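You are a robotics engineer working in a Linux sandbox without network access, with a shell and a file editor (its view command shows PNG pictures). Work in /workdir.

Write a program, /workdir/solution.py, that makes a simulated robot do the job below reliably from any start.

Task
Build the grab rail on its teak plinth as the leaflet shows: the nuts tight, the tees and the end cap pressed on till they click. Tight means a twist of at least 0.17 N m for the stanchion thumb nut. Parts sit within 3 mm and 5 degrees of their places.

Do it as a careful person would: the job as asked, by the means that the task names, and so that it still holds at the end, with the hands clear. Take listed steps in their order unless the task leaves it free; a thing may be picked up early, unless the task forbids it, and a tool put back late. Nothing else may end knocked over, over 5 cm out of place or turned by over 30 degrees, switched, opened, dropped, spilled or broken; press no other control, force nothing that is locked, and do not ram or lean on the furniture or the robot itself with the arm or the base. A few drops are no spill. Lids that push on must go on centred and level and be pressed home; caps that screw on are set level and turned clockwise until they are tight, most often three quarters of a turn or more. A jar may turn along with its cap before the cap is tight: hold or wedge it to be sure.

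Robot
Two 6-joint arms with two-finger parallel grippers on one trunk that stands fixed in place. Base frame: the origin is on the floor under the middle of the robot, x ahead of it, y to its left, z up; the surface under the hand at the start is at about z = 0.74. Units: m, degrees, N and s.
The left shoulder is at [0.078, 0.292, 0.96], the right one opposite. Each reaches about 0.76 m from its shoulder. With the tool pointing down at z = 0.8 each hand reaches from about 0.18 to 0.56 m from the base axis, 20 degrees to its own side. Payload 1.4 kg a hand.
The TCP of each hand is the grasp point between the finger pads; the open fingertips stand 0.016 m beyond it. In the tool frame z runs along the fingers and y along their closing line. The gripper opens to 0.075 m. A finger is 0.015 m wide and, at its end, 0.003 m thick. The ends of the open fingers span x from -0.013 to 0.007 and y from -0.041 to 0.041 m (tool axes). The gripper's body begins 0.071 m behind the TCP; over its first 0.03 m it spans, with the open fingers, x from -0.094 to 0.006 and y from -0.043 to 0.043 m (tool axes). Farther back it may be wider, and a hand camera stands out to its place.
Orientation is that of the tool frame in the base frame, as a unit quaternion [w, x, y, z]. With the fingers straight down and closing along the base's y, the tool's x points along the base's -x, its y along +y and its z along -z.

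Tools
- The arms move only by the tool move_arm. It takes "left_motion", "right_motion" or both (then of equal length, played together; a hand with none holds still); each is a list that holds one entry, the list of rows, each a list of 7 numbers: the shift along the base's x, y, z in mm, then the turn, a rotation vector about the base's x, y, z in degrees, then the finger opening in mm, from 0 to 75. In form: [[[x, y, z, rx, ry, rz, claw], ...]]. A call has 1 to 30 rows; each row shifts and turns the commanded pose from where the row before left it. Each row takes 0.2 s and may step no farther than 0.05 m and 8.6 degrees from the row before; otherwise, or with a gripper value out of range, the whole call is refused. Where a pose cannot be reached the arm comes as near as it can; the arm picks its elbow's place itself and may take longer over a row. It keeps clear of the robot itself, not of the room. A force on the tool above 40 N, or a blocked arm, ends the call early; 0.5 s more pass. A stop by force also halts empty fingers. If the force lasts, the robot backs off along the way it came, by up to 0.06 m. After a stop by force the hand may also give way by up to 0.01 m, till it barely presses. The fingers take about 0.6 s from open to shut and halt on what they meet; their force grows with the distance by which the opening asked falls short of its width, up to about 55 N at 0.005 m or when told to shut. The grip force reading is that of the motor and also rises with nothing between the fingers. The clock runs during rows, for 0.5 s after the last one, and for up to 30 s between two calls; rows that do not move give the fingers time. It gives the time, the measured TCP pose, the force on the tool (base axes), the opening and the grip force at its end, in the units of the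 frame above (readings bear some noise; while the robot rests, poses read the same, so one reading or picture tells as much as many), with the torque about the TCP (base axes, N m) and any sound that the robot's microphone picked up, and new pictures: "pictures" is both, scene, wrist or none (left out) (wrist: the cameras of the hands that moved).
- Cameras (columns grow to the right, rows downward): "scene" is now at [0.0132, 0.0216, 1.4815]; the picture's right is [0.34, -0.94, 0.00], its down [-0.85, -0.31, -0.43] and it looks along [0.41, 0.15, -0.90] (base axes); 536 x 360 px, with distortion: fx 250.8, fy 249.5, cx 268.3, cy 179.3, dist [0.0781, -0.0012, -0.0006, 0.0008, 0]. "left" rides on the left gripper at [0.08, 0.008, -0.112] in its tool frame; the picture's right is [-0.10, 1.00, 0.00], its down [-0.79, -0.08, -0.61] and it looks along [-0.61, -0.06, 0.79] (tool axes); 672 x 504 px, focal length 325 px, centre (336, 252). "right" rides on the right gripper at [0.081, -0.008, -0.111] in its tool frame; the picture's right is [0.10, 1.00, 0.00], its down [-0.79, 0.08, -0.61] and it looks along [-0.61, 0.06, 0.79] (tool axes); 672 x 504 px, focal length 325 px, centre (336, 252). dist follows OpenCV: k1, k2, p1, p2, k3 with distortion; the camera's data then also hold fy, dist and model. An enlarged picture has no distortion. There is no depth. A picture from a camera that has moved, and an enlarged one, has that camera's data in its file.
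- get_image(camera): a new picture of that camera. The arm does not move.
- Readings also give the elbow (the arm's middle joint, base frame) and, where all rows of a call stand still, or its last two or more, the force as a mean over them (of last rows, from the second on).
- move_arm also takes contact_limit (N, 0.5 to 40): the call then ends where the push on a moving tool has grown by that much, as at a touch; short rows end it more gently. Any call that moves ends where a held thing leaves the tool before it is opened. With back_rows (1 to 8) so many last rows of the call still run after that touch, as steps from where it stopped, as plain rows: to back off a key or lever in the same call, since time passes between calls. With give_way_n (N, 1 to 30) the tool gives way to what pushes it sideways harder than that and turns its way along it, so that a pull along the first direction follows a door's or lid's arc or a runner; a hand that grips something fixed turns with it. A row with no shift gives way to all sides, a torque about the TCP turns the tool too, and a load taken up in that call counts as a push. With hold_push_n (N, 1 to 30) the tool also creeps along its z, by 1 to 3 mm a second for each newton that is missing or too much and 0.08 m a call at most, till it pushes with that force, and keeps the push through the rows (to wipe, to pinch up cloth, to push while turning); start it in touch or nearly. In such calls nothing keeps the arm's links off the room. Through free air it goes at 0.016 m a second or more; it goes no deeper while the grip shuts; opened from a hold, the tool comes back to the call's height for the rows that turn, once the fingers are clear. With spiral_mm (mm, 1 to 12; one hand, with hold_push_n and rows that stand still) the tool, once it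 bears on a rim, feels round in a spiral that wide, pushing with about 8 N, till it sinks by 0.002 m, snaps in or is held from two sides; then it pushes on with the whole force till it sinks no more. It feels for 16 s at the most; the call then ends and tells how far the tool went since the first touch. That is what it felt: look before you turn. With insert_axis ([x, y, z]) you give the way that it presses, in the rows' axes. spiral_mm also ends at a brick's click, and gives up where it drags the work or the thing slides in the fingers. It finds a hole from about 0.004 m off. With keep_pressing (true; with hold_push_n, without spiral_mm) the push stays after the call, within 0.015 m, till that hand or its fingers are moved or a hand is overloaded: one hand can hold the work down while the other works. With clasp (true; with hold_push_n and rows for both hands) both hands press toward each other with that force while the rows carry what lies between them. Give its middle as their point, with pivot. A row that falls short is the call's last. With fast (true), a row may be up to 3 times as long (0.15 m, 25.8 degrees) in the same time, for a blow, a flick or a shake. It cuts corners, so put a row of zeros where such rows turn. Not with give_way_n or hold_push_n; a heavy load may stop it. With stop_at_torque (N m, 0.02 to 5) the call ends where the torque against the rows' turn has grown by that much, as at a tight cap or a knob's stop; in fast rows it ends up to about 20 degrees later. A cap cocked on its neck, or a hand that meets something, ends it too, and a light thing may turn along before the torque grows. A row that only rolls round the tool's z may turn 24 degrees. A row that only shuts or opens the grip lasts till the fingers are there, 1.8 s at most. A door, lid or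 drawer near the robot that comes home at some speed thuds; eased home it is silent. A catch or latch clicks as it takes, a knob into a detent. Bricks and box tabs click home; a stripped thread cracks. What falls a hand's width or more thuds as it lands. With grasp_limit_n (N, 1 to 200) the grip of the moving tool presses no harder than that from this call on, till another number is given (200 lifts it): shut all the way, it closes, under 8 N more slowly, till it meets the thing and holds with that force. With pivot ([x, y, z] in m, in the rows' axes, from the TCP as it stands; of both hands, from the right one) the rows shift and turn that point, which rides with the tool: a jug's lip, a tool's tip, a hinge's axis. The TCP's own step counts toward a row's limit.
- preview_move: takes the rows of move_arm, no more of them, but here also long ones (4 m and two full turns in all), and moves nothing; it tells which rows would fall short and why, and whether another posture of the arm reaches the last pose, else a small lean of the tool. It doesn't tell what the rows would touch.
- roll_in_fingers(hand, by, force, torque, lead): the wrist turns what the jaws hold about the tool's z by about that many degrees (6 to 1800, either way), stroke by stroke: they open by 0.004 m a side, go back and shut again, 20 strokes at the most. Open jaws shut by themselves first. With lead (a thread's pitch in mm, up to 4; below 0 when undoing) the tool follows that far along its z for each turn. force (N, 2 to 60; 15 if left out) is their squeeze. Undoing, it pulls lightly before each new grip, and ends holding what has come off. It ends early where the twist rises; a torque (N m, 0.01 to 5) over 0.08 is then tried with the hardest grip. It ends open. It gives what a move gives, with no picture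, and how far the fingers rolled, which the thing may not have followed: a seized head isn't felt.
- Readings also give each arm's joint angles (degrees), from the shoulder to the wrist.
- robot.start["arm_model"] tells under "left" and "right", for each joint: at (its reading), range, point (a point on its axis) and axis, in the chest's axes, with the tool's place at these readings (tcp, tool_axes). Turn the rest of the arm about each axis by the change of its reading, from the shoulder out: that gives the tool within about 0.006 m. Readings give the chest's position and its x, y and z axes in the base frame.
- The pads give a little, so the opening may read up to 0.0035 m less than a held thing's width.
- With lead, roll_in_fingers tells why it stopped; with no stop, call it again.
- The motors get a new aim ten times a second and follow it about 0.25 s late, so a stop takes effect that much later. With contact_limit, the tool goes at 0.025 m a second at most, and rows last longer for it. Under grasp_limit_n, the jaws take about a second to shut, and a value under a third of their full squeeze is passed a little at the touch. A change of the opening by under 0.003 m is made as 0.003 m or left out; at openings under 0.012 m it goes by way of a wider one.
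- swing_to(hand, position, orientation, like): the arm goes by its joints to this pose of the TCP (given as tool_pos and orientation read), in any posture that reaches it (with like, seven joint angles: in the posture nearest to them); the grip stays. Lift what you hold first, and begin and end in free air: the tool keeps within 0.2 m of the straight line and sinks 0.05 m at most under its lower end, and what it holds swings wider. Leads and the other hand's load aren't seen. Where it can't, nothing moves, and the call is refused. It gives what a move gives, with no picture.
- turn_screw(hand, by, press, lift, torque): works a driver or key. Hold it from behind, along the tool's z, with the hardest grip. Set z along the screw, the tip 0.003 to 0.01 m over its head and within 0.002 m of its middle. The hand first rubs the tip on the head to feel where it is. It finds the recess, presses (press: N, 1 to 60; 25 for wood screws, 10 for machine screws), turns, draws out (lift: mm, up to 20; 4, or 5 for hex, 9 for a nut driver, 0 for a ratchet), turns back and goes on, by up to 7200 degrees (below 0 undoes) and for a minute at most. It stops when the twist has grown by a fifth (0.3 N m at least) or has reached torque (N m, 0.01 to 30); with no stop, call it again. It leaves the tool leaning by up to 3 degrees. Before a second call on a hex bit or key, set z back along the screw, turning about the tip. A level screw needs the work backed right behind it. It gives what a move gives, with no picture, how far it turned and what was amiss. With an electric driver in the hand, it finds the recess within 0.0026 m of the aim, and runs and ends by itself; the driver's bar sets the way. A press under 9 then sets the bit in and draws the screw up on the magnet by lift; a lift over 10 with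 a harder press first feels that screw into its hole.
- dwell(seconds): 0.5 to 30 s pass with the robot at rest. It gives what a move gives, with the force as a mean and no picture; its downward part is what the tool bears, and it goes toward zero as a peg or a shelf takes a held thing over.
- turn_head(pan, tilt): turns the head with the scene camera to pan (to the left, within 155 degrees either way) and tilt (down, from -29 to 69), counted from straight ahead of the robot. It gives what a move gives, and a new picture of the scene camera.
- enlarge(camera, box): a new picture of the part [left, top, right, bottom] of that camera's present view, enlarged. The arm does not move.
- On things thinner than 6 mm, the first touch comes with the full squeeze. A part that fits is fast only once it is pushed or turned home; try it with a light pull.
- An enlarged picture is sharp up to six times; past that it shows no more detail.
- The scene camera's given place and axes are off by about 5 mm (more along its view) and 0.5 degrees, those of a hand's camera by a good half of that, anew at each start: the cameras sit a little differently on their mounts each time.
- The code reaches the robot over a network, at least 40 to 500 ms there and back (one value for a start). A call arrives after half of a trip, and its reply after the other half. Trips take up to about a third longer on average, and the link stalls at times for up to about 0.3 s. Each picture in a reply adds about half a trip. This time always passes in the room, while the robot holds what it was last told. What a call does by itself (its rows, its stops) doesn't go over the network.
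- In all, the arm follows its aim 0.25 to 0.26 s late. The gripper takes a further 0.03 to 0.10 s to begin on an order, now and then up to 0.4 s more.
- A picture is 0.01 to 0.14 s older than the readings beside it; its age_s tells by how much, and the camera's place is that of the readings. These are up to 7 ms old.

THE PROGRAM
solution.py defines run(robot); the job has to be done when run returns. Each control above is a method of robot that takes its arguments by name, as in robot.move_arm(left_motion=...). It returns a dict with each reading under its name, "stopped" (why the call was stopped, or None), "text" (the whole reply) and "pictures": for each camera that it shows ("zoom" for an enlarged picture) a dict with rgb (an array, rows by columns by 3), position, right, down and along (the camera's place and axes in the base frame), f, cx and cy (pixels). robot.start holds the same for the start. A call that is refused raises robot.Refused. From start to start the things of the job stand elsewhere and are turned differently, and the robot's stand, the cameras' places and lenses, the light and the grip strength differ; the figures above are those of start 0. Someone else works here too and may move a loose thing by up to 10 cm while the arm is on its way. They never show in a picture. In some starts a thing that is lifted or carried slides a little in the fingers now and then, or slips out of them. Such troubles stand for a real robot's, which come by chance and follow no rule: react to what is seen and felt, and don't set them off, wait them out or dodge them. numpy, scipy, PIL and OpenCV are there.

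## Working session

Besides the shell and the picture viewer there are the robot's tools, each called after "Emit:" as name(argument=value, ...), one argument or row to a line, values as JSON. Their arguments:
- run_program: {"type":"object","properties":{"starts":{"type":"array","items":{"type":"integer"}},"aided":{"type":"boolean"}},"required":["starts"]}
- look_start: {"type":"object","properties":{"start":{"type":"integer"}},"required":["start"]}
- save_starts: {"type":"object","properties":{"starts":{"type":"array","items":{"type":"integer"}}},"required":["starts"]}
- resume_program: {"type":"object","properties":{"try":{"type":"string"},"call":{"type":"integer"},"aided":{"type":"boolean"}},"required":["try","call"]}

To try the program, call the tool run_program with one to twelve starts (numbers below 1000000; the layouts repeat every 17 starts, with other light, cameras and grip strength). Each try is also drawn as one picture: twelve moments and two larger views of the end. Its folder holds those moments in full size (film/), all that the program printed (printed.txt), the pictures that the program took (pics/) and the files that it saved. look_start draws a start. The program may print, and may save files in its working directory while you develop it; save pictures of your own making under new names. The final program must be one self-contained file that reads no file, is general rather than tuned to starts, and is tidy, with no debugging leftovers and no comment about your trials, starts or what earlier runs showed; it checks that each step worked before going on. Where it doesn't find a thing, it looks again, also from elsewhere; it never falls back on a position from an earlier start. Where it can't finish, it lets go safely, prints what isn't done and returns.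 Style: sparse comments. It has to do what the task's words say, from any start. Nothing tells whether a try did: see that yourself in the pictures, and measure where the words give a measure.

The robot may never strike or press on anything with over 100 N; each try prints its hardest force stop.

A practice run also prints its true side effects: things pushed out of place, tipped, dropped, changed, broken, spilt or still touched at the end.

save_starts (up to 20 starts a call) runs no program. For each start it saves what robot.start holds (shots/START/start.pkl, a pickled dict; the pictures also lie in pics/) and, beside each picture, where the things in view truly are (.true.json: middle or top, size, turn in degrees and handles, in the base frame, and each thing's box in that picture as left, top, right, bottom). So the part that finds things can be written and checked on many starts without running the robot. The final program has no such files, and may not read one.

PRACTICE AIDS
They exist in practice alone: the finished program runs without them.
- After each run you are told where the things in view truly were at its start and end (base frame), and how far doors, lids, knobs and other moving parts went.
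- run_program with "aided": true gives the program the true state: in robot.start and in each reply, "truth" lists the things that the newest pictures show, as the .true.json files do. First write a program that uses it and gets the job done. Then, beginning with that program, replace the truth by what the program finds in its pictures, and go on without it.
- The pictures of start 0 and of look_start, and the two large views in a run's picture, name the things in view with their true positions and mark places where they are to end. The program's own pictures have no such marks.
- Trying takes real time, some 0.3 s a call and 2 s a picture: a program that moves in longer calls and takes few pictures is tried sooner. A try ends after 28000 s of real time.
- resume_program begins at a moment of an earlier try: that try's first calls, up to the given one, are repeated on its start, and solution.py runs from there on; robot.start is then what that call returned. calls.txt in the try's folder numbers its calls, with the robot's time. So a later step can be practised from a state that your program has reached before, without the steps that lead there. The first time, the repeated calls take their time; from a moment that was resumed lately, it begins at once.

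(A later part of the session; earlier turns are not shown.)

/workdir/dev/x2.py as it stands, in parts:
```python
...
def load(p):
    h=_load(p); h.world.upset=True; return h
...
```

```bash
cd /workdir; cat src/f_sight.py
```

```text
# ---------------------------------------------------------------- seeing with the hands

def spread(shift_mm, height_mm, tilt_deg, turn_deg):
    return np.array([shift_mm * MM, shift_mm * MM, height_mm * MM, tilt_deg * DEG, tilt_deg * DEG, turn_deg * DEG])


def level_frame(T, shape):
    """A frame in a thing's middle with the base's axes."""
    return pose(apply(T, shape.middle))


def turned(T, shape, degrees):
    middle = level_frame(T, shape)
    return middle @ turn(EZ, degrees) @ inv(middle) @ T


def resting(kind, T):
    """The way of lying that is nearest to a pose, and the period of its turn."""
    return max(kind.rests, key=lambda rest: rest[0][2, :3] @ T[2, :3])


def laid(shape, rest, place, angles):
    """Poses of a thing that lies in a way with its middle over a place, turned by these angles."""
    return [pose(place) @ turn(EZ, angle) @ shift(*-apply(rest, shape.middle)[:2]) @ rest for angle in angles]


def lowest(shape, T):
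    return apply(T, shape.points)[:, 2].min()


def settled(kind, T):
    """The pose into which a thing falls that is set down a little tipped."""
    rest = resting(kind, T)[0]
    R = rot(np.cross(T[:3, :3] @ rest[2, :3], EZ)) @ T[:3, :3]
    corner = min(kind.shape.points, key=lambda point: T[2, :3] @ point)
    return pose(apply(T, corner) - R @ corner, R) if T[2, :3] @ rest[2, :3] < 0.9999 else T


def ringed(view, T):
    """Whether the top of a nut that seems to stand upright shows the ring of its collar."""
    rings = np.array([circle(radius, 14) for radius in np.arange(5.4, 10.3, 0.4)])
    grey = np.log(view.sample(view.project(apply(inv(view.pose) @ T, rings))).mean(-1) + 20)
    note('   ringed', '%.3f' % np.median(np.abs(np.diff(grey, 2, axis=0)).max(0)))
    return np.median(np.abs(np.diff(grey, 2, axis=0)).max(0)) > 0.17


def fullest(fits):
    """The fit with the most edge points found and the fewest missed; the first where they are about equal."""
    return max(fits, key=lambda fit: fit.count * (1.5 - 0.5 / max(fit.share, 0.1)) + (fit is fits[0]))


class Calibrator:
    """A Kalman filter over both arms' calibration and the plinth's place, fed with views of the plinth."""

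    def __init__(self, arms):
        self.arms, self.views = arms, {arm: 0 for arm in arms}
        self.place = np.zeros(3)
        self.covariance = np.diag(np.r_[CALIBRATION_SPREAD, CALIBRATION_SPREAD, 0, 0, 0] ** 2)

    def forget_place(self, T, shift_mm, turn_deg):
        self.place = np.r_[T[:2, 3], heading(T[:3, 0]) * DEG]
        self.covariance[-3:], self.covariance[:, -3:] = 0, 0
        self.loosen(shift_mm, turn_deg)

    def loosen(self, shift_mm, turn_deg):
        self.covariance[-3:, -3:] += np.diag(np.array([shift_mm * MM, shift_mm * MM, turn_deg * DEG]) ** 2)

    def update(self, arm, fit, fingers=False):
        """Takes in a view of the plinth, or of the hand's own fingers; gives their most likely pose in that camera."""
        size = len(CALIBRATION)
        own = np.r_[np.arange(size) + size * self.arms.index(arm), -3, -2, -1]
        prior = np.r_[self.arms[0].calibration, self.arms[1].calibration, self.place]

        def error(x):
            seen = inv(arm.camera_mount(x[:size])) if fingers else inv(arm.camera(x[:size])) @ pose((*x[-3:-1], TABLE), rot(EZ * x[-1]))
            E = inv(fit.seen) @ seen
            return np.r_[E[:3, 3], rotvec(E[:3, :3])]

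        state = prior
        for _ in range(3 if self.views[arm] < 3 else 1):
            e = error(state[own])
            H = np.zeros((6, len(prior)))
            H[:, own] = np.array([(error(state[own] + d) - e) / 1e-5 for d in np.eye(len(own)) * 1e-5]).T
            joints = H[:, own[:6]]
            noise = fit.covariance + joints @ joints.T * (0.08 * DEG) ** 2 + np.diag(spread(0.4, 0.4, 0.12, 0.08) ** 2)
            surprise = -e - H @ (prior - state)
            if self.views[arm] >= 3 and surprise @ np.linalg.solve(H @ self.covariance @ H.T + noise, surprise) > 30:
                self.loosen(50, 20)
                noise = 4 * noise
            total = H @ self.covariance @ H.T + noise
            gain = np.linalg.solve(total, H @ self.covariance).T
            state = prior + gain @ surprise
        self.covariance = self.covariance - gain @ H @ self.covariance
        self.arms[0].calibration, self.arms[1].calibration, self.place = state[:size], state[size:-3], state[-3:]
        self.views[arm] += not fingers
        return fit.seen @ twist(-fit.covariance @ np.linalg.solve(total, surprise))

    def plinth(self):
        return pose((*self.place[:2], TABLE), rot(EZ * self.place[2]))


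class Sight:
    """Measures things in the hand cameras' pictures."""

    def __init__(self, body, world):
        self.body, self.world, self.calibrator = body, world, Calibrator(body.arms)

    def blockers(self, skip, closely=False):
        """What may hide a thing; closely, fingers hide no more than they surely do."""
        self.world.settle()
        found = [(thing.shape, thing.pose, (-0.5 if thing.name in ('plinth', 'rest') or thing.seat is not None else 1.5) * MM)
                 for thing in self.world.things if thing not in skip]
        for arm in self.body.arms:
            found += [(shape, arm.tool() @ T, (0.5 if closely and shape is not PALM else 2) * MM)
                      for shape, T in hand_parts(arm, arm.width + 4 * closely)[:3]]
        return found + [(ROBOT_PLATE, FLAT, 5 * MM)]

    def fingers(self, arm, view):
        """Learns how the camera sits on the hand."""
        parts = [(shape, shift(y=side * arm.width / 2 * MM)) for shape, side in zip(FINGER_LOOKS, SIDES)]
        fit = fullest([Fit(view, arm.tool(), parts, spread(7, 7, 1.2, 1.2), reaches) for reaches in ((2.5, 1.5, 1), (8, 5, 2.5, 1.5, 1))])
        if fit.share > 0.5:
            self.calibrator.update(arm, fit, fingers=True)
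            view.pose = arm.camera()
        note('   fingers', fit.share, arm.calibration[15:21] / UNITS)

    def plinth(self, arm, view, reach=25 * MM, learn=True):
        """Measures the plinth with all that is mounted on it, searching within reach if it is not where it was.

        Unless it is to learn from it, it only places the view by the plinth."""
        plinth, mounted = self.world.plinth, self.world.mounted()
        blockers, frame = self.blockers([plinth, *mounted]), self.calibrator.plinth()
        parts = [(PLINTH, FLAT)] + [(thing.shape, thing.seat) for thing in mounted]
        rough = self.calibrator.views.get(arm, 0) < 3
        spreads = spread(15, 10, 3, 4) if rough else spread(6, 2.5, 0.6, 2)
        fit = None if rough else Fit(view, frame, parts, spreads, (5, 3, 1.5, 1), blockers)
        if rough or fit.share < 0.62:
            frame = slide(view, assembled(parts), [frame @ turn(EZ, a) for a in np.arange(-5, 6, 2.5)], reach, blockers)[0][1]
            other = Fit(view, frame, parts, spreads, (25, 16, 10, 6, 4, 2.5, 1.5, 1) if rough else (8, 4, 2.5, 1.5, 1), blockers)
            fit = other if rough or other.share > fit.share else fit
        if fit.share < (0.42 if fit.count > 120 else 0.5) or fit.count < 30:
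            return False
        if not learn:
            view.pose = plinth.pose @ inv(fit.seen)
            return True
        seen = self.calibrator.update(arm, fit)
        view.pose = arm.camera()
        plinth.pose = view.pose @ seen
        self.world.settle()
        return True

    def locate(self, view, thing, shapes, poses, reach, spreads):
        """Searches for a thing in its looks within reach of these poses; gives the share of its outline that shows, and its pose."""
        blockers, fits = self.blockers([thing]), []
        for shape in shapes:
            for _, T in slide(view, shape, poses, reach, blockers)[:2] + [(0, poses[0])]:
                frame = level_frame(T, shape)
                fit = Fit(view, frame, [(shape, inv(frame) @ T)], spreads, (3, 2, 1.2, 0.8, 0.5), blockers)
                T = fit.pose @ inv(frame) @ T
                # Any straight edge beside it may pass for the tube.
                aside = abs(apply(inv(poses[0]) @ T, shape.middle)[0]) / MM * (thing.name == 'tube')
                fits.append((fit.share * (fit.count > 12), T, 0.015 * max(0, aside - 5)))
        return max(fits, key=lambda item: item[0] - item[2])[:2]

    def loose(self, view, thing, reach, anyhow=False):
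        """Measures a thing that lies about where it is thought to; anyhow, it may have been turned or tipped."""
        shape, now, floor = thing.shape, resting(thing.kind, thing.pose), self.world.floor(thing.middle)
        shapes = dict(nut=(NUT, PALE_NUT), tee=(TEE, THIN_TEE), tube=TUBE_LOOKS).get(thing.name, [shape])
        step, found = min(10, 2.5 * MM / shape.radius / DEG), []
        for rest, period in [now] + [way for way in self.world.ways(thing.kind) if anyhow and way is not now]:
            if found:
                poses = laid(shape, rest, (*thing.middle[:2], floor), np.arange(0, period + 1e-6, step))
            else:
                count = int(min(5 if not anyhow else 180 if shape.radius < SMALL else 20, period / 2) / step)
                poses = [turned(thing.pose, shape, step * k) for k in sorted(range(-count, count + 1), key=abs)]
            share, T = self.locate(view, thing, shapes, poses, reach, spread(4, 1.5, 0.4, 6 if period else 1e-3))
            doubt = 0.04 * len(found[:1]) + 0.3 * (shape is NUT and T[2, 2] > 0.9 and self.world.upset and ringed(view, T))
            found.append((share - doubt, T))
        note('   ways', thing.name, [round(share, 2) for share, _ in found])
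        share, T = max(found, key=lambda item: item[0])
        if share < max(0.38, 0 if anyhow else thing.share - 0.35):
            return False
        # What looks smaller than it is would seem to lie under the top.
        ray = apply(T, shape.middle) - view.pose[:3, 3]
        T = shift(*ray / ray[2] * max(0, floor - 1.3 * MM - lowest(shape, T))) @ T
        # The tube's ends hardly show from so near.
        thing.pose, thing.share = T @ shift(y=(inv(T) @ thing.pose)[1, 3] * (thing.name == 'tube')), share
        return True

    def seated(self, view, thing, offsets=((0, 0, 0),)):
        """Measures a mounted thing, trying these offsets (mm) from its seat; gives its pose on the plinth, or None."""
        shape, blockers, plinth = thing.shape, self.blockers([thing]), self.world.plinth.pose
        fits = []
        for offset in offsets:
            T = plinth @ shift(*np.multiply(offset, MM)) @ thing.seat
            frame = level_frame(T, shape)
            fit = Fit(view, frame, [(shape, inv(frame) @ T)], spread(0.8, 2, 1, 1e-3 if thing.name == 'nut' else 3), (2.5, 1.5, 0.8, 0.4), blockers)
            fits.append((fit.share, fit.count, inv(plinth) @ fit.pose @ inv(frame) @ T))
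        share, count, T = max(fits, key=lambda item: item[0])
        return T if share > 0.5 and count > 8 else None

    def held(self, arm, view):
        """Measures how a thing sits in the fingers, where it may have slid or turned. The tube only shows that from the side."""
        thing, tool = arm.load, arm.tool()
        if thing.name == 'tube':
            return True
        frame, blockers = tool @ shift(z=6 * MM), self.blockers([thing], thing.name in ('tee', 'cap'))
        part = [(thing.shape, inv(frame) @ tool @ thing.grip)]
        small = thing.shape.radius < 30 * MM
        spreads = np.array([3 * MM, 1.5 * MM, 1.5 * MM, 0.7 * DEG, (1 if small else 2.5) * DEG, (0.5 if small else 2) * DEG])
        fit = Fit(view, frame, part, spreads, (3, 1.5, 0.8, 0.4), blockers)
        # A post may hide it.
        if len(fit.points) < 25:
            return True
        if (kept := fit.share) < thing.share - 0.06:
            slips = [shift(x * MM, 0, z * MM) @ turn(EY, tip) for x, z, tip in itertools.product((-5, 0, 5), (0, 5, 10), (0, -9, 9))]
            for slip in slips[::3] if small else slips:
                other = Fit(view, frame @ slip, part, spreads * (1, 1, 2, 1, 2, 2), (6, 4, 2.5, 1.5, 0.8, 0.4), blockers)
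                fit = other if other.share > max(fit.share + 0.03, kept + 0.1) and other.count > 0.9 * fit.count else fit
                if fit.share > thing.share:
                    break
        if fit.share < 0.45 or fit.count < 8:
            return False
        thing.grip, thing.share = inv(tool) @ fit.pose @ part[0][1], fit.share
        self.world.settle()
        return True

    def watched(self, arm, view):
        """Measures the tip of the tube in one hand against the left tee, in an enlarged picture of the other.

        From above it tells how far to the side the tip is; from the side, how high and how far on."""
        tube, tee = arm.load, max(self.world.all('tee'), key=lambda tee: tee.pose[1, 3])
        fit = Fit(view, tee.pose, [(TEE, FLAT)], spread(0.7, 0.7, 0.3, 1.5), (3, 1.5, 0.8, 0.4), self.blockers([tee]))
        if fit.share > 0.5:
            view.pose = shift(*gap(fit.pose, tee.pose)[:3]) @ view.pose
        frame, blockers = pose(apply(tube.pose, (0, -240 * MM, 0)), self.world.plinth.pose[:3, :3]), self.blockers([tube])
        seat, eye = inv(frame) @ tube.pose, apply(inv(frame), view.pose[:3, 3])

        def best(shape, starts, spreads):
            return fullest([Fit(view, start, [(shape, seat)], np.maximum(spreads, 0.01) * UNITS, (3, 1.5, 0.8, 0.4), blockers) for start in starts])

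        if abs(eye[0]) < 0.5 * eye[2]:
            fit = best(TUBE, [frame @ shift(x * MM) for x in (0, -3, 3, -6, 6, -9, 9)], (3, 0, 1, 0, 0, 0.4))
        else:
            fit = best(TUBE, [frame], (0, 0, 3, 2, 0, 0))
            if fit.share < 0.62:
                tips = [shift(y=130 * MM) @ turn(EX, tip) @ shift(y=-130 * MM) for tip in np.arange(-12, 12.1, 1.5)]
                fit = best(TUBE, [frame @ tip for tip in tips], (0, 0, 3, 2, 0, 0))
            tip = best(TUBE_TIP, [fit.pose @ seat @ shift(y=y * MM) @ inv(seat) for y in sorted(range(-24, 25, 4), key=abs)], (0, 3, 1, 0, 0, 0))
            fit = best(TUBE, [tip.pose if tip.share > 0.4 else fit.pose], (0, 2, 2, 1, 0, 0))
        if fit.share < 0.42 or fit.count < 15:
            return False
        tube.grip = inv(arm.tool()) @ fit.pose @ seat
        self.world.settle()
        return True

    def in_tees(self, view, tube):
        """Measures where the head of the tube lies that is in the tees."""
        share, T = self.locate(view, tube, [TUBE_HEAD], [turned(tube.pose, TUBE_HEAD, yaw) for yaw in (0, -3, 3)], 22 * MM, spread(4, 2.5, 0.4, 1))
        if share > 0.4:
            tube.pose, tube.seat = T, inv(self.world.plinth.pose) @ T
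        return share > 0.4

    def grip_offset(self, view):
        """How far (mm) the leather's middle lies from that between the tees; None if its two ends do not show."""
        rail, along = inv(view.pose) @ self.world.plinth.pose @ shift(z=RAIL_HEIGHT * MM), np.arange(-92, 92.1, 0.25)
        toward = inv(rail)[:3, 3] * (1, 0, 1)
        lines = np.array([rot(EY * a * DEG) @ toward * 16 / norm(toward) + np.outer(along, EY) for a in range(-20, 21, 5)])
        red, green, _ = view.sample(view.project(apply(rail, lines * MM))).mean(0).T + 8
        warmth = np.log(red / green)
        leather, steel = np.median(warmth[np.abs(along) < 70]), np.median(warmth[np.abs(along) > 83])
        bare = along[(warmth < (leather + steel) / 2) & (np.abs(along) > 66)]
        ends = np.array([bare[bare < 0].max(initial=-99), bare[bare > 0].min(initial=99)])
        note('grip ends', ends, '%.2f %.2f' % (leather, steel))
        return ends.mean() if leather > steel + 0.1 and abs(ends[1] - ends[0] - 152) < 4 else None
```

```bash
cd /workdir; awk -F'[][ ]' '$2>=626 && $2<=700' runs/078_start316/all.txt | grep -v shove | cut -c1-190; awk '$1>=650 && $1<=684' runs/078_start316/moves.txt | cut -c1-170
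```

```text
[631 1285s] retake [1.  6.6 1.8] [-0.4  0.5 -0.8] [-0.2 -0.9 -0.4] 160.15718244007672
[632 1296s]    travel left None [-0.1 -0.4  0.6 -2.3  0.1 -0.2] [-11.3  47.1  67.2  83.5 123.2  74.9]
[633 1296s]    fit plinth share 0.20 n 18 [-2.9  1.7  0.4] [ 0.  -0.1 -0.3]
[633 1296s]    fit plinth share 0.74 n 68 [ 8.4  5.9 -1.7] [-0.3  0.2  1.4]
[634 1296s]    fit share 0.90 n 191 [-1.6  2.1 -0.9] [ 0.1 -0.1 -2.8]
[634 1296s]    fit share 0.83 n 178 [-0.7  1.4 -1.2] [ 0.3 -0.  -0.1]
[634 1296s]    fit share 0.83 n 178 [-0.7  2.4 -1.2] [ 0.3 -0.  -0.1]
[635 1300s]    run 1 [ 0.1  1.  -1.9] [-20.  54.  43.  12.  12. -17.]
[636 1302s]    run 2 [-0.7 -0.8 -0.2] [  9. -25. -49. -26.   3.  -0.]
[658 1341s]    travel right None [-0.5 -0.4 -0.1  0.2 -0.9 -0.1] [  0. -55. 138.   8.  90.   0.]
[679 1388s] retake [-0. 11.  8.] [ 0.  0. -1.] [-0. -1. -0.] 120.0
[680 1391s]    travel left None [-0.3  0.3 -0.1 -0.1 -0.1 -0.3] [ -8.4  14.7 104.8  55.6  90.2  79.1]
[681 1391s]    fit plinth share 0.12 n 39 [-3.1 -1.2  1.2] [ 0.2 -0.4 -1. ]
[681 1391s]    fit plinth share 0.32 n 122 [-6.4 -2.1 -0.4] [ 0.2 -0.4 -4.2]
[682 1391s]    fit share 0.10 n 20 [ 0.  -0.2  0.4] [ 0.   0.  -0.5]
[682 1391s]    fit share 0.10 n 22 [1.5 0.5 0.2] [-0. -0. -0.]
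[682 1391s]    fit share 0.01 n 2 [-0.   0.   0.5] [-0.  0.  0.]
[682 1391s] TROUBLE thread_tube Missing the tube is not where it was @ thread_tube>retake_tube 
[686 1401s]    travel left None [ 0.2 -0.4 -0.1  0.5 -0.4 -0.2] [  0. -55. 138.   8.  90.   0.]
[693 1402s]    fit share 0.72 n 318 [ 1.4  1.3 -4. ] [ 0.  -0.  -0.4]
[693 1402s]    fit share 0.71 n 313 [ 1.6  1.5 -3.9] [ 0.  -0.   1.6]
[693 1402s]    fit share 0.71 n 315 [ 2.1  1.2 -4. ] [ 0.  -0.  -2.3]
[693 1402s]    part plinth [0.7202888687322447]
[693 1402s]    fit leaflet share 0.51 n 45 [1.7 2.3 0.8] [-0.   0.   0.8]
[693 1402s]    fit leaflet share 0.58 n 50 [ 0.4  0.9 -0.2] [-0.   0.  -0.3]
[693 1402s]    fit leaflet share 0.36 n 33 [ 0.7 -0.6 -0.5] [-0.   0.  -0.1]
[693 1402s]    fit rest share 0.67 n 60 [ 0.1  1.3 -2.5] [ 0.  -0.  -0.3]
[693 1402s]    fit rest share 0.67 n 60 [ 1.   0.3 -2.4] [ 0.  -0.   1.7]
[693 1402s]    fit rest share 0.67 n 60 [ 1.   1.3 -2.4] [ 0.  -0.  -2.3]
[693 1402s]    fit cap share 0.19 n 6 [-0.6  0.9  0.2] [0. 0. 0.]
[693 1402s]    fit cap share 0.30 n 9 [-0.9  1.6  0.5] [ 0.  -0.  -0.1]
[693 1402s]    fit cap share 0.26 n 8 [-0.8  1.3  0.4] [ 0.  -0.   0.3]
[693 1402s]    fit cap share 0.23 n 7 [-1.2  0.8 -0.2] [ 0.  -0.  -0.6]
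[693 1402s]    fit cap share 0.20 n 6 [0.1 1.1 0.8] [-0.  -0.   0.1]
[693 1402s]    fit cap share 0.86 n 32 [ 0.5 -0.2 -0.1] [-0.  -0.  -0.2]
[693 1402s]    fit cap share 0.86 n 32 [ 0.  -0.2 -0.4] [0.  0.  0.4]
[693 1402s]    fit cap share 0.76 n 28 [0.2 0.7 0.1] [ 0.   0.  -1.7]
[693 1402s]    fit cap share 0.78 n 29 [-0.1  0.6 -0.3] [0.  0.  1.6]
[693 1402s]    fit cap share 0.86 n 32 [ 0.1 -0.3 -0.7] [ 0.  -0.  -0.1]
[693 1402s]    part cap False [0.72, 0.7, 0.7, 0.11, 0.06]
[693 1402s] survey [('plinth', 414, 134, 765), ('leaflet', 795, 73, 872), ('rest', 568, 146, 755), ('cap', 594, -94, 753)] [267.2 501.7]
[693 1402s] retake [-0. 11.  8.] [ 0.  0. -1.] [-0. -1. -0.] 120.0
[694 1414s]    travel left None [-0.  -0.4  0.2  0.2  0.4 -0. ] [-5.  28.4 85.3 61.2 90.4 70.4]
[695 1414s]    fit plinth share 0.22 n 78 [-0.4  2.5 -2. ] [-0.4 -0.2  0.3]
[695 1414s]    fit plinth share 0.71 n 253 [ 0.3 -1.6 -1.2] [0.4 0.7 0.6]
[696 1414s]    fit share 0.65 n 156 [ 0.4  1.1 -1.5] [ 0.1 -0.  -1.3]
[696 1414s]    fit share 0.66 n 158 [ 0.4  1.1 -1.6] [0.1 0.  1.6]
[696 1414s]    fit share 0.65 n 155 [ 1.4  2.1 -1.4] [ 0.1 -0.  -1.3]
[697 1418s]    run 1 [-1.3  0.2 -1.2] [  0.  -4. -23.  -3. -13.   7.]
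[698 1421s]    run 2 [ 1.  -0.3  0.5] [-10.  -3.  18.  -2.  -8.  -9.]
650 l [2.0, 44.4, 0.0, 79.2, 81.2, 121.8, 89.0] [0.4026, 0.3382, 0.8471] [1.5, 1.0, -1.0] 0.0285 ROWS 5 
651 l [3.7, 44.3, 0.0, 79.1, 82.1, 121.0, 91.0] [0.402, 0.3261, 0.8479] [1.1, 0.0, -1.7] 0.0285 ROWS 5 
652 l [4.6, 44.5, 0.0, 79.1, 82.1, 120.6, 91.5] [0.4017, 0.3191, 0.8463] [-4.4, 3.4, 0.5] 0.0285 ROWS 5 
653 l [5.5, 44.6, 0.0, 79.1, 82.1, 120.6, 91.9] [0.402, 0.3141, 0.8454] [-12.8, 8.2, 1.5] 0.0285 ROWS 6 
654 l [5.8, 44.7, 0.0, 79.1, 82.2, 120.9, 92.1] [0.4023, 0.313, 0.8455] [-10.0, 9.8, 0.9] 0.0285 ROWS 6 
655 l [5.6, 44.6, 0.0, 79.1, 82.1, 120.8, 92.0] [0.4021, 0.3142, 0.8458] [-5.4, 3.8, 0.4] 0.0285 ROWS 2 
656 r [59.5, 51.9, 0.0, 63.3, 43.3, 110.1, -33.9] [0.3946, 0.1091, 0.8535] [-1.3, -1.9, -0.1] 0.0413 ROWS 1 
657 r [61.1, 47.1, 0.0, 65.0, 47.2, 110.7, -32.5] [0.376, 0.1041, 0.8831] [4.8, 8.7, 0.6] 0.0413 ROWS 4 
658 r [-0.6, -55.4, 0.0, 137.9, 8.2, 89.0, -0.1] [0.3374, -0.3, 1.1543] [0.7, 2.0, 3.3] 0.0413 ROWS 18 
659 l [6.0, 45.1, 0.0, 78.9, 82.1, 120.0, 91.8] [0.4026, 0.3091, 0.8432] [-12.5, 10.0, 3.8] 0.0285 ROWS 28 
660 l [6.4, 45.1, 0.0, 78.8, 82.1, 120.4, 92.0] [0.4033, 0.3077, 0.8432] [-14.4, 13.6, 4.6] 0.0285 ROWS 4 
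661 l [7.4, 45.5, 0.0, 78.3, 82.1, 121.9, 92.2] [0.4066, 0.3058, 0.8436] [-23.0, 15.6, 2.6] 0.0285 ROWS 6 
662 l [7.1, 45.4, 0.0, 78.2, 82.2, 122.7, 91.9] [0.4074, 0.31, 0.8449] [-2.9, 1.6, 2.3] 0.0285 ROWS 0 
663 l [5.9, 45.2, 0.0, 78.2, 81.9, 121.2, 91.1] [0.4063, 0.3133, 0.8449] [4.7, -2.7, 3.0] 0.0285 ROWS 2 
664 l [5.8, 45.2, 0.0, 78.1, 82.0, 119.4, 90.8] [0.4055, 0.3084, 0.8441] [-10.4, 6.2, 3.2] 0.0285 ROWS 28 
665 l [6.3, 45.2, 0.0, 78.1, 82.1, 120.1, 91.1] [0.4062, 0.3073, 0.8447] [-14.1, 8.1, 3.2] 0.0285 ROWS 5 
666 l [6.4, 45.2, 0.0, 78.0, 82.1, 120.1, 91.1] [0.4066, 0.3066, 0.8448] [-10.1, 8.7, 2.5] 0.0285 ROWS 6 
667 l [6.2, 45.2, 0.0, 77.9, 82.1, 120.6, 90.9] [0.4068, 0.3095, 0.8456] [-5.9, 1.7, 0.7] 0.0285 ROWS 0 
668 l [5.2, 45.1, 0.0, 78.0, 82.0, 119.6, 90.3] [0.4062, 0.3124, 0.8451] [6.2, -2.6, 2.9] 0.0285 ROWS 2 
669 l [5.4, 45.0, 0.0, 77.9, 81.9, 117.8, 90.0] [0.4055, 0.306, 0.8448] [-3.8, 3.0, 2.9] 0.0285 ROWS 28 
670 l [5.5, 44.9, 0.0, 77.9, 82.0, 117.7, 90.1] [0.4055, 0.3053, 0.8449] [-6.3, 5.6, 2.8] 0.0285 ROWS 4 
671 l [6.1, 45.0, 0.0, 77.9, 82.1, 118.6, 90.7] [0.4061, 0.3043, 0.8455] [-8.8, 7.7, 1.4] 0.0285 ROWS 5 
672 l [6.6, 45.0, 0.0, 77.9, 82.1, 119.3, 91.2] [0.4069, 0.3031, 0.8456] [-7.3, 7.7, 2.4] 0.0285 ROWS 6 
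673 l [6.4, 45.0, 0.0, 77.9, 82.1, 119.9, 91.0] [0.4072, 0.3061, 0.8464] [-1.1, 0.0, 0.8] 0.0285 ROWS 0 
674 l [5.6, 45.0, 0.0, 78.0, 82.1, 119.2, 90.7] [0.4062, 0.3087, 0.8456] [3.0, -1.6, 2.8] 0.0285 ROWS 2 
675 l [6.3, 44.6, 0.0, 78.0, 81.9, 116.7, 90.8] [0.4059, 0.2976, 0.8459] [-8.1, 3.7, 1.6] 0.0285 ROWS 28 
676 l [6.4, 44.7, 0.0, 77.9, 82.0, 117.2, 91.0] [0.4063, 0.2981, 0.8459] [0.1, 1.6, 3.2] 0.0285 ROWS 2 
677 l [6.8, 45.2, 0.0, 77.9, 82.0, 117.2, 91.0] [0.4054, 0.2961, 0.8429] [-3.0, 0.7, 1.5] 0.0433 ROWS 1 
678 l [6.7, 45.1, 0.0, 77.9, 82.1, 117.2, 91.0] [0.4053, 0.2963, 0.8436] [-0.5, 0.2, -0.1] 0.0433 ROWS 0 
679 l [8.9, 47.6, 0.0, 67.2, 81.6, 117.2, 92.8] [0.4572, 0.275, 0.8573] [-18.7, 7.4, -2.6] 0.0441 ROWS 5 
680 l [-8.8, 15.0, 0.0, 104.7, 55.6, 90.2, 78.8] [0.4043, 0.31, 0.9055] [4.6, 0.6, 0.0] 0.0433 ROWS 8 
683 l [-8.7, 14.5, 0.0, 105.4, 55.2, 90.2, 78.8] [0.4029, 0.3096, 0.9053] [2.4, 0.4, -0.2] 0.0534 ROWS 1 
684 l [-8.6, 12.5, 0.0, 99.1, 63.7, 90.2, 78.9] [0.4009, 0.3087, 0.9426] [-0.4, -0.3, -2.7] 0.0534 ROWS 4 
```

```bash
cd /workdir; python3 -c "
import pickle
s=pickle.load(open('shots/0/start.pkl','rb'))
print(s['arm_model']['left']['range'])
"; grep -n "REPLY" runs/078_start316/all.txt | head; diff bak/src_15/h_work.py src/h_work.py; grep -n "self.rise(\|self.withdraw(" src/*.py
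```

```text
[[-148.0, 173.0], [-88.0, 118.0], [0.0, 0.0], [2.0, 175.0], [-88.0, 88.0], [2.0, 178.0], [-118.0, 118.0]]
463:[743 1497s] REPLY move_arm heard: snap @ 
90c90
<         """The next move toward the one that final(pose, choosy) gives, and whether it is that one itself."""
---
>         """The next move toward the one that final(pose, need) gives, and whether it is that one itself."""
96c96
<                 if move := self.moves(thing, start, places, self.arms, choosy, level=True, accept=accept):
---
>                 if move := self.moves(thing, start, places, self.arms, need, level=True, accept=accept):
100c100
<             return relay(T, rests[-1], lambda T: final(T, choosy))
---
>             return relay(T, rests[-1], lambda T: final(T, need))
104,105c104,105
<         for choosy in (True, False):
<             if move := final(start, choosy):
---
>         for need in range(3):
>             if move := final(start, need):
162c162
<         """Draws a hand back along its fingers, or more upward and ahead where the robot's body is in the way."""
---
>         """Draws a hand back along its fingers, or more upward and aside where the robot's body or the stair is in the way."""
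164,165c164,165
<         ways = [way / norm(way) for way in (back, back + EZ, EZ, EZ + EX / 2, EZ + EX)]
<         room = self.world.from_body(arm, arm.solve(np.array([shift(*distance * way) @ arm.tool() for way in ways])))
---
>         ways = [way / norm(way) for way in (back, back + EZ, EZ, EZ + EX / 2, EZ + EX, EZ - EY / 2, EZ - EY)]
>         room = self.world.from_fixtures(arm, arm.solve(np.array([shift(*distance * way) @ arm.tool() for way in ways])))
179c179
<         def final(start, choosy):
---
>         def final(start, need):
181c181
<             return self.moves(thing, start, places, arms or self.arms, choosy, world.plinth.pose[:3, :3] @ way * distance * MM, leans[not choosy])
---
>             return self.moves(thing, start, places, arms or self.arms, need, world.plinth.pose[:3, :3] @ way * distance * MM, leans[need > 0])
src/g_hands.py:250:        self.rise(arm, 22 * MM)
src/h_work.py:52:                    self.rise(arm, 42 * MM, arm.way_out) if arm.load else self.withdraw(arm)
src/h_work.py:135:        self.withdraw(arm)
src/h_work.py:157:                self.withdraw(arm)
src/h_work.py:166:        self.rise(arm, distance, ways[np.argmax(np.minimum(room, 8 * MM))])
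src/h_work.py:207:            self.rise(arm, 14 * MM, way)
src/h_work.py:245:        self.withdraw(arm)
src/h_work.py:256:            self.rise(arm, 20 * MM)
src/j_job.py:66:            self.rise(arm, 45 * MM)
src/j_job.py:177:        self.withdraw(arm)
src/k_rail.py:177:        self.withdraw(self.left)
```

```bash
cd /workdir; cat src/e_world.py; cat src/j_job.py
```

```text
# ---------------------------------------------------------------- the things and the room

class Kind:
    """A sort of thing: the ways it can lie, and where fingers may pinch it.

    rests: (pose on a level top, period of its turn there), the handiest last; tumbles: the same, as after a fall.
    pinches: (point, axis, width, place between the fingers); the fingers close along that axis or, on a round thing, across it."""

    def __init__(self, name, shape, rests, pinches=(), round_=False, tumbles=(), squeeze=200, bias=0.15, weight=0.0):
        self.name, self.shape, self.usual, self.rests, self.pinches = name, shape, rests, [*tumbles, *rests], pinches
        self.round, self.squeeze, self.bias, self.weight = round_, squeeze, bias, weight


def lying(height, axis, degrees):
    return shift(z=height * MM) @ turn(axis, degrees)


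FLAT = np.eye(4)
KINDS = {kind.name: kind for kind in [
    Kind('plinth', PLINTH, [(FLAT, 180)]),
    Kind('rest', REST, [(FLAT, 180)]),
    Kind('leaflet', LEAFLET, [(FLAT, 180)]),
    Kind('pad', PAD, [(FLAT, 180)], [((x, 0, 4), EY, 42, (0, 13)) for x in (0, -14, 14, -28, 28)]),
    Kind('stanchion', STANCHION, [(FLAT, 180)], [((0, 0, 48), EZ, 22, (-2, 2))], True, [(lying(19.3, EX, 97.5), 360)]),
    Kind('nut', NUT, [(FLAT, 0)], [((0, 0, h), EZ, 24.6, (0, z)) for h, z in ((9, 8.5), (9, 11.5), (11, 13))], True,
         [(lying(14, EY, 180), 0), (lying(12.45, EY, 90), 360)], bias=1.5),
    Kind('tee', TEE, [(lying(15, EY, 90), 360), (lying(35, EY, 0), 180)], [((0, 0, 0), EY, 40, (-3, 3)), ((0, 0, -10), EZ, 50, (-3, 3))], False,
         [(lying(20, EX, 90), 360)]),
    Kind('cap', CAP, [(FLAT, 0)], [((0, 0, 9), EZ, 29, (-1, 10))], True, [(lying(25.3, EY, 180), 0), (lying(14.5, EY, 90), 360)], 40),
    Kind('grip', GRIP, [(lying(16, EY, 0), 180)], [((0, y, 0), EY, 32, (-2, 5)) for y in (-25, -12, -36, 0, 12, 25, 36)], True, squeeze=20),
    Kind('tube', TUBE, [(lying(12.5, EX, 0.7), 360)], [((0, y, 0), EY, 22, (-2, 7)) for y in (-112, -100, -124, -88, -136, -76, -64)], True,
         bias=0.5, weight=3.7),
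]}


class Thing:
    """A thing on the table, in a hand (grip: its pose in the tool frame) or on the plinth (seat: its pose there)."""

    def __init__(self, name, T):
        self.name, self.kind, self.shape = name, KINDS[name], KINDS[name].shape
        self.pose, self.origin, self.grip, self.seat, self.share = T, T, None, None, 0.0

    @property
    def middle(self):
        return apply(self.pose, self.shape.middle)


class Grasp:
    """A tool pose in a thing's frame; drawn back by over, the fingertips are clear of the thing."""

    def __init__(self, tool, width, cost, over=0.0):
        self.tool, self.width, self.cost, self.over = tool, width, cost, over
        self.opening = min(75, width + 15)


def pointing(closing, pitch=0.0):
    """Tool orientation with the fingers closing along a level line; pitch leans the hand toward its camera's side."""
    return turn(EZ, heading(closing) - 90) @ turn(EY, 180 - pitch)


def grasps(kind, T):
    """The ways to pinch a thing that lies at T. The fingers close level, or rolled a little about a lying round thing."""
    floor, top = np.sort(apply(T, kind.shape.points)[:, 2])[[0, -1]]
    found = []
    for rank, (point, axis, width, (x, z)) in enumerate(kind.pinches):
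        axis = T[:3, :3] @ axis
        if kind.round and abs(axis[2]) > 0.95:
            lines = [(rot(EZ * a * DEG) @ EY, 0) for a in range(0, 360, 10)]
        elif abs(axis[2]) > 0.3:
            lines = []
        elif kind.round:
            lines = [(side * np.cross(axis, EZ), roll) for side in SIDES for roll in range(-30, 31, 10)]
        else:
            lines = [(side * axis, 0) for side in SIDES]
        for (line, roll), pitch in itertools.product(lines, (*range(-40, 41, 5), 44, 47, 50, 52, 54, 55.5)):
            tool = shift(*apply(T, np.multiply(point, MM))) @ turn(axis, roll) @ pointing(line, pitch) @ shift(-x * MM, 0, -z * MM)
            tool[2, 3] += max(0, floor + 1.0 * MM - apply(tool, FINGERTIPS)[:, 2].min())
            over = (top + 7 * MM - apply(tool, FINGERTIPS)[:, 2].min()) / -tool[2, 2]
            # With its camera behind it, a hand can push the tube farther.
            ahead = kind.name == 'tube' and tool[:3, 0] @ axis < 0
            found.append(Grasp(inv(T) @ tool, width, (pitch / 25) ** 2 + (roll / 15) ** 2 + kind.bias * rank + 8 * ahead, over))
    return found


def hand_parts(arm, claw):
    """The shapes of a hand and their poses in its tool frame."""
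    return ([(shape, shift(y=side * claw / 2 * MM)) for shape, side in zip(FINGERS, SIDES)]
            + [(PALM, FLAT), (LENS, arm.mount)])


def link_points(points):
    """The middles of balls that cover an arm, whose forearm begins with a bracket that stands out from the elbow."""
    shoulder, elbow, knuckle = (points[..., k:k + 1, :] for k in (1, 2, 3))
    side = np.cross(elbow - shoulder, knuckle - elbow)
    side /= np.linalg.norm(side, axis=-1, keepdims=True)
    out = np.cross(knuckle - elbow, side)
    bend = elbow + 0.057 * (knuckle - elbow) + 0.231 * out
    return np.concatenate([(shoulder + elbow) / 2, elbow, bend + 0.04 * out + np.array([[-25 * MM], [25 * MM]]) * side,
                           bend + (knuckle - bend) * np.linspace(0.2, 1, 5)[:, None], points[..., 4:6, :]], -2)


class World:
    def __init__(self, arms):
        self.arms, self.things, self.clutter, self.upset = arms, [], [], False
        self.corner = np.array([0.22, 0.34])
        # How far from where the head sees things the hands find them.
        self.skew = np.zeros(3)

    def all(self, name):
        return [thing for thing in self.things if thing.name == name]

    def one(self, name):
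        if not self.all(name):
            raise Missing(f'no {name} is to be seen')
        return self.all(name)[0]

    @property
    def plinth(self):
        return self.one('plinth')

    def mounted(self):
        return [thing for thing in self.things if thing.seat is not None]

    def ways(self, kind):
        """The ways in which a thing may be lying."""
        return kind.rests if self.upset else kind.usual

    def floor(self, point):
        """The height of the plinth or the table under a point."""
        x, y, _ = np.abs(apply(inv(self.plinth.pose), point))
        return TABLE + PLINTH_TOP * MM * (x < 72 * MM and y < 140 * MM)

    def settle(self):
        """Moves what is mounted with the plinth, and what is held with its hand."""
        for thing in self.mounted():
            thing.pose = self.plinth.pose @ thing.seat
        for arm in self.arms:
            if arm.load:
                arm.load.pose = arm.tool() @ arm.load.grip

    def fixtures(self):
        return [(ROBOT_PLATE, FLAT, 6 * MM), (ROBOT_MAST, FLAT, 6 * MM), (STAIR, shift(*self.corner, TABLE), 12 * MM)]

    def obstacles(self, arm, skip=(), alone=False, tight=False):
        """Shapes, poses and the room to leave round them."""
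        self.settle()
        found = self.fixtures() + [(shape, shift(*self.skew), (1 if tight else 3) * MM) for shape in self.clutter]
        found += [(thing.shape, thing.pose, (3 if tight else 10) * MM * (thing.name == 'leaflet'))
                  for thing in self.things if thing is not arm.load and thing not in skip]
        for other in self.arms:
            if other is not arm and not alone:
                found += self.arm_shapes(other, other.q, other.claw)
        return found

    def arm_shapes(self, arm, q, claw):
        tool, points = arm.true_chain(q)
        return ([(shape, tool @ T, 6 * MM) for shape, T in hand_parts(arm, claw)]
                + [(BALL, pose(point), 0.0) for point in link_points(points)])

    def clearance(self, arm, q, claw, obstacles, load=None, most=30 * MM):
        """For rows of joint angles, the least distance from the arm and its load (shape, grip) to anything; with no claw, fingers aside."""
        tool, points = arm.true_chain(np.atleast_2d(q))
        parts = (hand_parts(arm, 0)[2:] if claw is None else hand_parts(arm, claw)) + ([load] if load else [])
        skin = np.vstack([apply(T, shape.skin) for shape, T in parts])
        links = link_points(points)
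        P = np.concatenate([skin @ tool[:, :3, :3].transpose(0, 2, 1) + tool[:, None, :3, 3], links], 1)
        radius = np.concatenate([np.full(len(shape.skin), 3 * MM if shape in (PALM, LENS) else 0) for shape, _ in parts]
                                + [np.full(links.shape[1], 48 * MM)])
        least = np.minimum(P[..., 2] - TABLE - radius, most)
        low, high = P.min(1), P.max(1)
        for shape, T, room in obstacles:
            corners = apply(T, box(*zip(shape.low / MM, shape.high / MM)))
            a, b = corners.min(0) - room - most, corners.max(0) + room + most
            rows = np.flatnonzero(np.all((high > a - 48 * MM) & (low < b + 48 * MM), 1))
            row, column = np.nonzero(np.all((P[rows] + radius[:, None] > a) & (P[rows] - radius[:, None] < b), -1))
            if len(row):
                row = rows[row]
                near = apply(inv(T), P[row, column])
                distance = np.min([solid.distance(near) for solid in shape.solids], 0) - room - radius[column]
                least[row, column] = np.minimum(least[row, column], distance)
        # The robot keeps its hands off its own plate by the poses that it reads.
        read, skin = arm.chain(np.atleast_2d(q))[0], np.vstack([apply(arm.mount, LENS.points), PALM.skin[::3]])
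        plate = ROBOT_PLATE.solids[0].distance(skin @ read[:, :3, :3].transpose(0, 2, 1) + read[:, None, :3, 3])
        return np.minimum(least.min(1), plate.min(1) - 4 * MM)

    def from_fixtures(self, arm, q):
        """For rows of joint angles, the distance from the robot's body and the stair; the least where the arm is too short."""
        return np.where(np.isnan(q[:, 2]), -np.inf, self.clearance(arm, np.nan_to_num(q), None, self.fixtures()))

    def route(self, arm, goal, margin=14 * MM):
        """Joint waypoints to the goal that keep clear of everything, as low as that allows."""
        start, obstacles = arm.middle(), self.obstacles(arm)
        load = (arm.load.shape, arm.load.grip) if arm.load else None
        claw = arm.width if arm.load else max(arm.claw, arm.width)
        ends = self.clearance(arm, [start, goal], claw, obstacles, load) - 1.5 * MM

        def raised(q, height, aside=(0, 0)):
            up = arm.solve(shift(*aside, height) @ arm.true_chain(q)[0])
            return np.clip(up if up[2] > min(EASY * DEG, q[2]) else q - np.eye(6)[1] * height / 0.6, arm.limits[0] + 4 * DEG, arm.limits[1] - 4 * DEG)

        def way_out(q, least):
            """The posture a little way off to which the room grows best."""
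            others = [raised(q, height, aside) for height in (20 * MM, 60 * MM) for aside in box((0, -35, 35), (0, -35, 35), (0,))[:, :2]]
            lines = np.linspace(q, np.nan_to_num(others), 7, axis=1)[:, 1:]
            room = self.clearance(arm, lines.reshape(-1, 6), claw, obstacles, load).reshape(-1, 6)
            return others[np.argmax(np.minimum(room - np.minimum(least + np.arange(1, 7) * 2.5 * MM, margin), 0).min(1) + room[:, -1] / 10)]

        def detours():
            yield []
            for height in np.array([25, 50, 75, 105, 140, 190]) * MM:
                level = max(arm.true_chain(q)[0][2, 3] for q in (start, goal))
                rise = [level + height - arm.true_chain(q)[0][2, 3] - 25 * MM for q in (start, goal)]
                yield [raised(q, h) for q, h in zip((start, goal), rise) if h > 5 * MM]
            outs = [way_out(q, least) for q, least in zip((start, goal), ends)]
            yield outs
            for height in np.array([40, 80, 130]) * MM:
                yield [outs[0], *(raised(q, height) for q in outs), outs[1]]
            random = np.random.default_rng(0)
            for trial in range(600):
                up = [raised(q, random.uniform(0, 0.1)) if trial % 3 else q + random.normal(size=6) * 6 * DEG for q in (start, goal)]
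                up = outs if trial % 5 < 2 else up
                via = (up[0] + up[1]) / 2 + (np.array([0, -12, -5, 0, 0, 0]) + random.normal(size=6) * (8 + trial / 15)) * DEG
                # With the hand leant far to a side, the wrist is near a dead point.
                via[4] = np.clip(via[4], 45 * DEG, 135 * DEG)
                vias = [via] if trial % 2 else [np.r_[via[:5], q[5]] for q in up]
                yield [q for q in (up[0], *vias, up[1]) if arm.room(q) > 2]

        for detour in detours():
            waypoints = [start, *detour, goal]
            if np.isnan(waypoints).any():
                continue
            path = np.vstack([start, arm.steps(waypoints, 14, 4)])
            run = np.r_[0, np.cumsum(np.linalg.norm(np.diff(arm.chain(path)[0][:, :3, 3], axis=0), axis=1))]
            need = np.minimum(margin, np.minimum(ends[0] + 0.2 * run, ends[1] + 0.2 * (run[-1] - run)))
            if all((self.clearance(arm, path[k::4], claw, obstacles, load) >= need[k::4]).all() for k in (2, 0, 1, 3) if len(path) > k):
                return waypoints[1:]
        if margin > 6 * MM:
            return self.route(arm, goal, 5 * MM)
        raise Failed(f'no clear way for the {arm.name} arm')


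# ---------------------------------------------------------------- the steps of the leaflet

STUDS = box((50, -50), (0,), (0,))
NUT_START = 41.0


def turns(seat, axis, angles):
    return [seat @ turn(axis, angle) for angle in angles]


class Stanchions(Work):
    def make_room(self):
        """Slides the plinth away from the robot if the hands could not turn the near nuts."""
        world = self.world
        T = world.plinth.pose
        if apply(T, box((-50,), (-100, 100), (0,)))[:, 0].min() > 0.238:
            return
        rest = world.one('rest')
        farthest = apply(rest.pose, REST.points)[:, 0].min() - PLINTH.high[0] + 40 * MM
        goal = pose((min(0.308, farthest), T[1, 3], TABLE))
        self.drag([goal, shift(-11 * MM) @ goal])
        self.survey()

    def drag(self, goals):
        """Takes the plinth by its far studs and slides it through these poses."""
        world, grips = self.world, {}
        for arm, side in zip(self.arms, SIDES):
            obstacles = world.obstacles(arm, [world.plinth])
            options = []
            for yaw, pitch in itertools.product(range(-30, 46, 15), (-10, 0, 10)):
                grip = shift(50 * MM, side * 100 * MM, 36 * MM) @ turn(EZ, -side * yaw) @ pointing(EY, pitch) @ shift(0, 0, -8 * MM)
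                q = arm.solve(np.array([shift(z=z) @ T @ grip for T in (world.plinth.pose, *goals) for z in (0, 40 * MM)]))
                if arm.room(q).min() > 3:
                    room = world.clearance(arm, q[:2], 30, obstacles, most=15 * MM).min() / MM
                    options.append((room + min(arm.room(q).min(), 12) - abs(pitch) / 4 - abs(yaw) / 10, grip))
            if not options:
                raise Failed('the plinth is out of reach')
            grips[arm] = max(options, key=lambda option: option[0])[1]
            arm.claw = 30
            self.travel(arm, arm.solve(shift(z=40 * MM) @ world.plinth.pose @ grips[arm]))
            self.measure(arm)
            self.run_up(arm, shift(z=22 * MM) @ world.plinth.pose @ grips[arm], -EZ)
            self.advance(arm, world.plinth.pose @ grips[arm])
        for arm in self.arms:
            self.set_claw(arm, 0)
        note('studs', [arm.width for arm in self.arms])
        if min(arm.width for arm in self.arms) < 2:
            raise Missing('the fingers missed a stud')
        for goal in goals:
            lag = np.zeros((2, 3))
            for _ in range(6):
                paths = self.lines({arm: shift(*more) @ goal @ grips[arm] for arm, more in zip(self.arms, lag)}, 4)
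                self.play({arm: arm.lead(path) for arm, path in paths.items()})
                studs = np.array([arm.tool()[:3, 3] - (goal @ grips[arm])[:3, 3] for arm in self.arms]) * (1, 1, 0)
                note('drag', studs.ravel() / MM, [arm.force for arm in self.arms])
                if np.abs(studs[:, 0]).max() < 2.5 * MM:
                    break
                lag = np.clip(lag - np.clip(studs, -14 * MM, 14 * MM) * (1, 0, 0), -45 * MM, 45 * MM)
        self.play({arm: arm.q[None] for arm in self.arms})
        world.plinth.pose = goals[-1]
        self.sight.calibrator.forget_place(goals[-1], 8, 3)
        for arm in self.arms:
            self.set_claw(arm, 30)
            self.rise(arm, 45 * MM)
            self.measure(arm)

    def lay(self, name, side):
        """Puts a pad or a stanchion over a pair of studs."""
        height = PLINTH_TOP if name == 'pad' else PAD_TOP
        drop, seat = STUD_TOP - height, shift(0, side * 100 * MM, height * MM)
        if self.adopt(name, seat):
            return
        arm, seat = self.bring(name, turns(seat, EZ, (0, 180)), EZ, drop + 20, (21, 31))
        self.enter(arm, seat, EZ, drop, 6, STUDS)
        self.advance(arm, self.tool_for(arm, seat, (0, 0, -2)), 3)
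        self.leave(arm, seat)

    def set_nut(self, seat):
        drop = STUD_TOP - NUT_START
        arm, seat = self.bring('nut', turns(seat, EZ, range(0, 360, 20)), EZ, drop + 20, (26, 31))
        self.enter(arm, seat, EZ, drop, 5, np.zeros((1, 3)))
        return self.leave(arm, seat, (0, 3))

    def fasten(self, stud):
        seat = shift(*stud[:2], NUT_START * MM)
        nut = self.adopt('nut', seat, (0, 3, -3, -6)) or self.set_nut(seat)
        try:
            self.screw(nut)
        except Exception:
            self.world.things.remove(nut)
            raise

    def set_tee(self, side):
        drop, seat = POST_TOP + 35 - RAIL_HEIGHT, shift(0, side * 100 * MM, RAIL_HEIGHT * MM)
        if self.is_home('tee', seat):
            return
        if tee := self.adopt('tee', seat, (0, 4, 8, 12, 16)):
            if (tee.seat - seat)[2, 3] < 1.2 * MM:
                tee.seat = seat
                return
            arm = self.pinch_seated(tee, self.arms, -EZ, 17)
        else:
            arm, seat = self.bring('tee', turns(seat, EZ, (0, 180)), EZ, drop + 20, (12, 17))
            self.enter(arm, seat, EZ, drop, 6, box((0,), (-20, 20), (-35,)))
        self.press_home(arm, seat, EZ, 46 if tee else 38)

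    def nut_tool(self, nut, yaw, pitch):
        """The tool pose that pinches a nut on its stud, with the fingertips clear of the plate."""
        T = shift(*nut.seat[:3, 3]) @ shift(z=9 * MM) @ turn(EZ, yaw) @ pointing(EY, pitch) @ shift(MM, 0, -10 * MM)
        T[2, 3] += nut.seat[2, 3] + (6 - pitch / 10) * MM - apply(T, FINGERTIPS)[:, 2].min()
        return self.world.plinth.pose @ T

    def stroke_window(self, nut):
        """The arm, its pitch and the first and last heading of the longest handy stroke."""
        yaws, options = np.arange(-180, 181, 3), []
        seat, nut.seat = nut.seat, shift(*nut.seat[:2, 3], PLATE_TOP * MM)
        for arm, pitch in itertools.product(self.arms, (-10, 0, 10, 20, 30)):
            tools = np.array([self.nut_tool(nut, yaw, pitch) for yaw in yaws])
            q = arm.solve(tools)
            good = (arm.room(q) > 3.5) & (arm.room(arm.solve(shift(z=32 * MM) @ tools)) > 1)
            if good.any():
                obstacles = self.world.obstacles(arm, [nut], alone=True)
                good[good] = self.world.clearance(arm, q[good], 31, obstacles, most=8 * MM) > 2 * MM
            for first, last in np.flatnonzero(np.diff(np.r_[0, good, 0])).reshape(-1, 2) - (0, 1):
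                while last - first > 46:
                    first, last = (first + 1, last) if abs(q[first, 5]) > abs(q[last, 5]) else (first, last - 1)
                span = yaws[last] - yaws[first]
                stretch = max(0, 30 - arm.room(q[first:last + 1] * (1, 1, 1, 1, 1, 0)).min()) / 100
                options.append((span * (1 - abs(pitch) / 80 - stretch), span, arm, pitch, yaws[last], yaws[first]))
        nut.seat = seat
        options = [option for option in options if option[1] > 24]
        if not options:
            raise Failed('no room to turn a nut')
        return max(options, key=lambda option: option[0])[2:]

    def screw(self, nut):
        """Runs a nut down its stud, stroke by stroke, till its twist rises."""
        arm, pitch, first, last = self.stroke_window(nut)
        note('window', arm.name, pitch, first, last)
        self.park(self.other(arm))
        arm.claw = 36
        self.travel(arm, arm.solve(shift(z=25 * MM) @ self.nut_tool(nut, first, pitch)))
        self.measure(arm)
        self.run_up(arm, shift(z=14 * MM) @ self.nut_tool(nut, first, pitch), -EZ)
        self.advance(arm, self.nut_tool(nut, first, pitch))
        trim, stops, turned_by = np.zeros(3), 0, (NUT_START - nut.seat[2, 3] / MM) * 360
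        for stroke in itertools.count():
            yaws = np.linspace(first, last, math.ceil((first - last) / (13 if turned_by < 1900 else 7)) + 1)
            path = arm.solve(np.array([shift(*trim) @ self.nut_tool(nut, yaw, pitch) for yaw in yaws]))
            try:
                self.play({arm: np.c_[np.vstack([arm.aim, arm.lead(path[1:])]), [0] * len(yaws)]}, fast=True,
                          grasp_limit_n=40 if turned_by < 2700 else 200, stop_at_torque=0.3)
                stops = 0
            except Stopped as stop:
                if 'torque' not in str(stop):
                    raise
                stops += 1
            if abs(arm.width - 24) > 4:
                raise Missing('the fingers did not close on the nut')
            yaw = heading((inv(self.world.plinth.pose) @ arm.tool())[:3, 1]) - 90
            turned_by += wrap(first - yaw - 90) + 90
            nut.seat = shift(*nut.seat[:2, 3], max(PLATE_TOP, NUT_START - turned_by / 360) * MM)
            note('stroke', stroke, '%.0f' % turned_by, 'tq %.2f' % arm.torque[2], 'w %.1f' % arm.width, stops, nut_truth(nut))
            if stops:
                self.set_claw(arm, 32)
                self.regain_step(arm)
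                path = np.vstack([path[yaws > first - wrap(first - yaw - 90) - 91], arm.middle()])
            if stops >= (1 if turned_by > 1700 else 3) or turned_by > 3600:
                break
            self.play({arm: np.c_[np.vstack([arm.aim, arm.lead(path[-2::-1])]), [32] * len(path)]}, fast=True)
            trim += 0.4 * gap(arm.tool(), self.nut_tool(nut, first, pitch))[:3]
            if stroke % 6 == 5:
                self.sight.plinth(arm, self.look(arm))
        self.set_claw(arm, 36)
        self.withdraw(arm)
        T = self.seated(arm, nut, (0, 3, 6))
        note('nut seat', T is not None and T[:3, 3] / MM)
        if not stops or T is None or T[2, 3] > (PLATE_TOP + 3.5) * MM:
            raise Failed('a nut is not tight')
```

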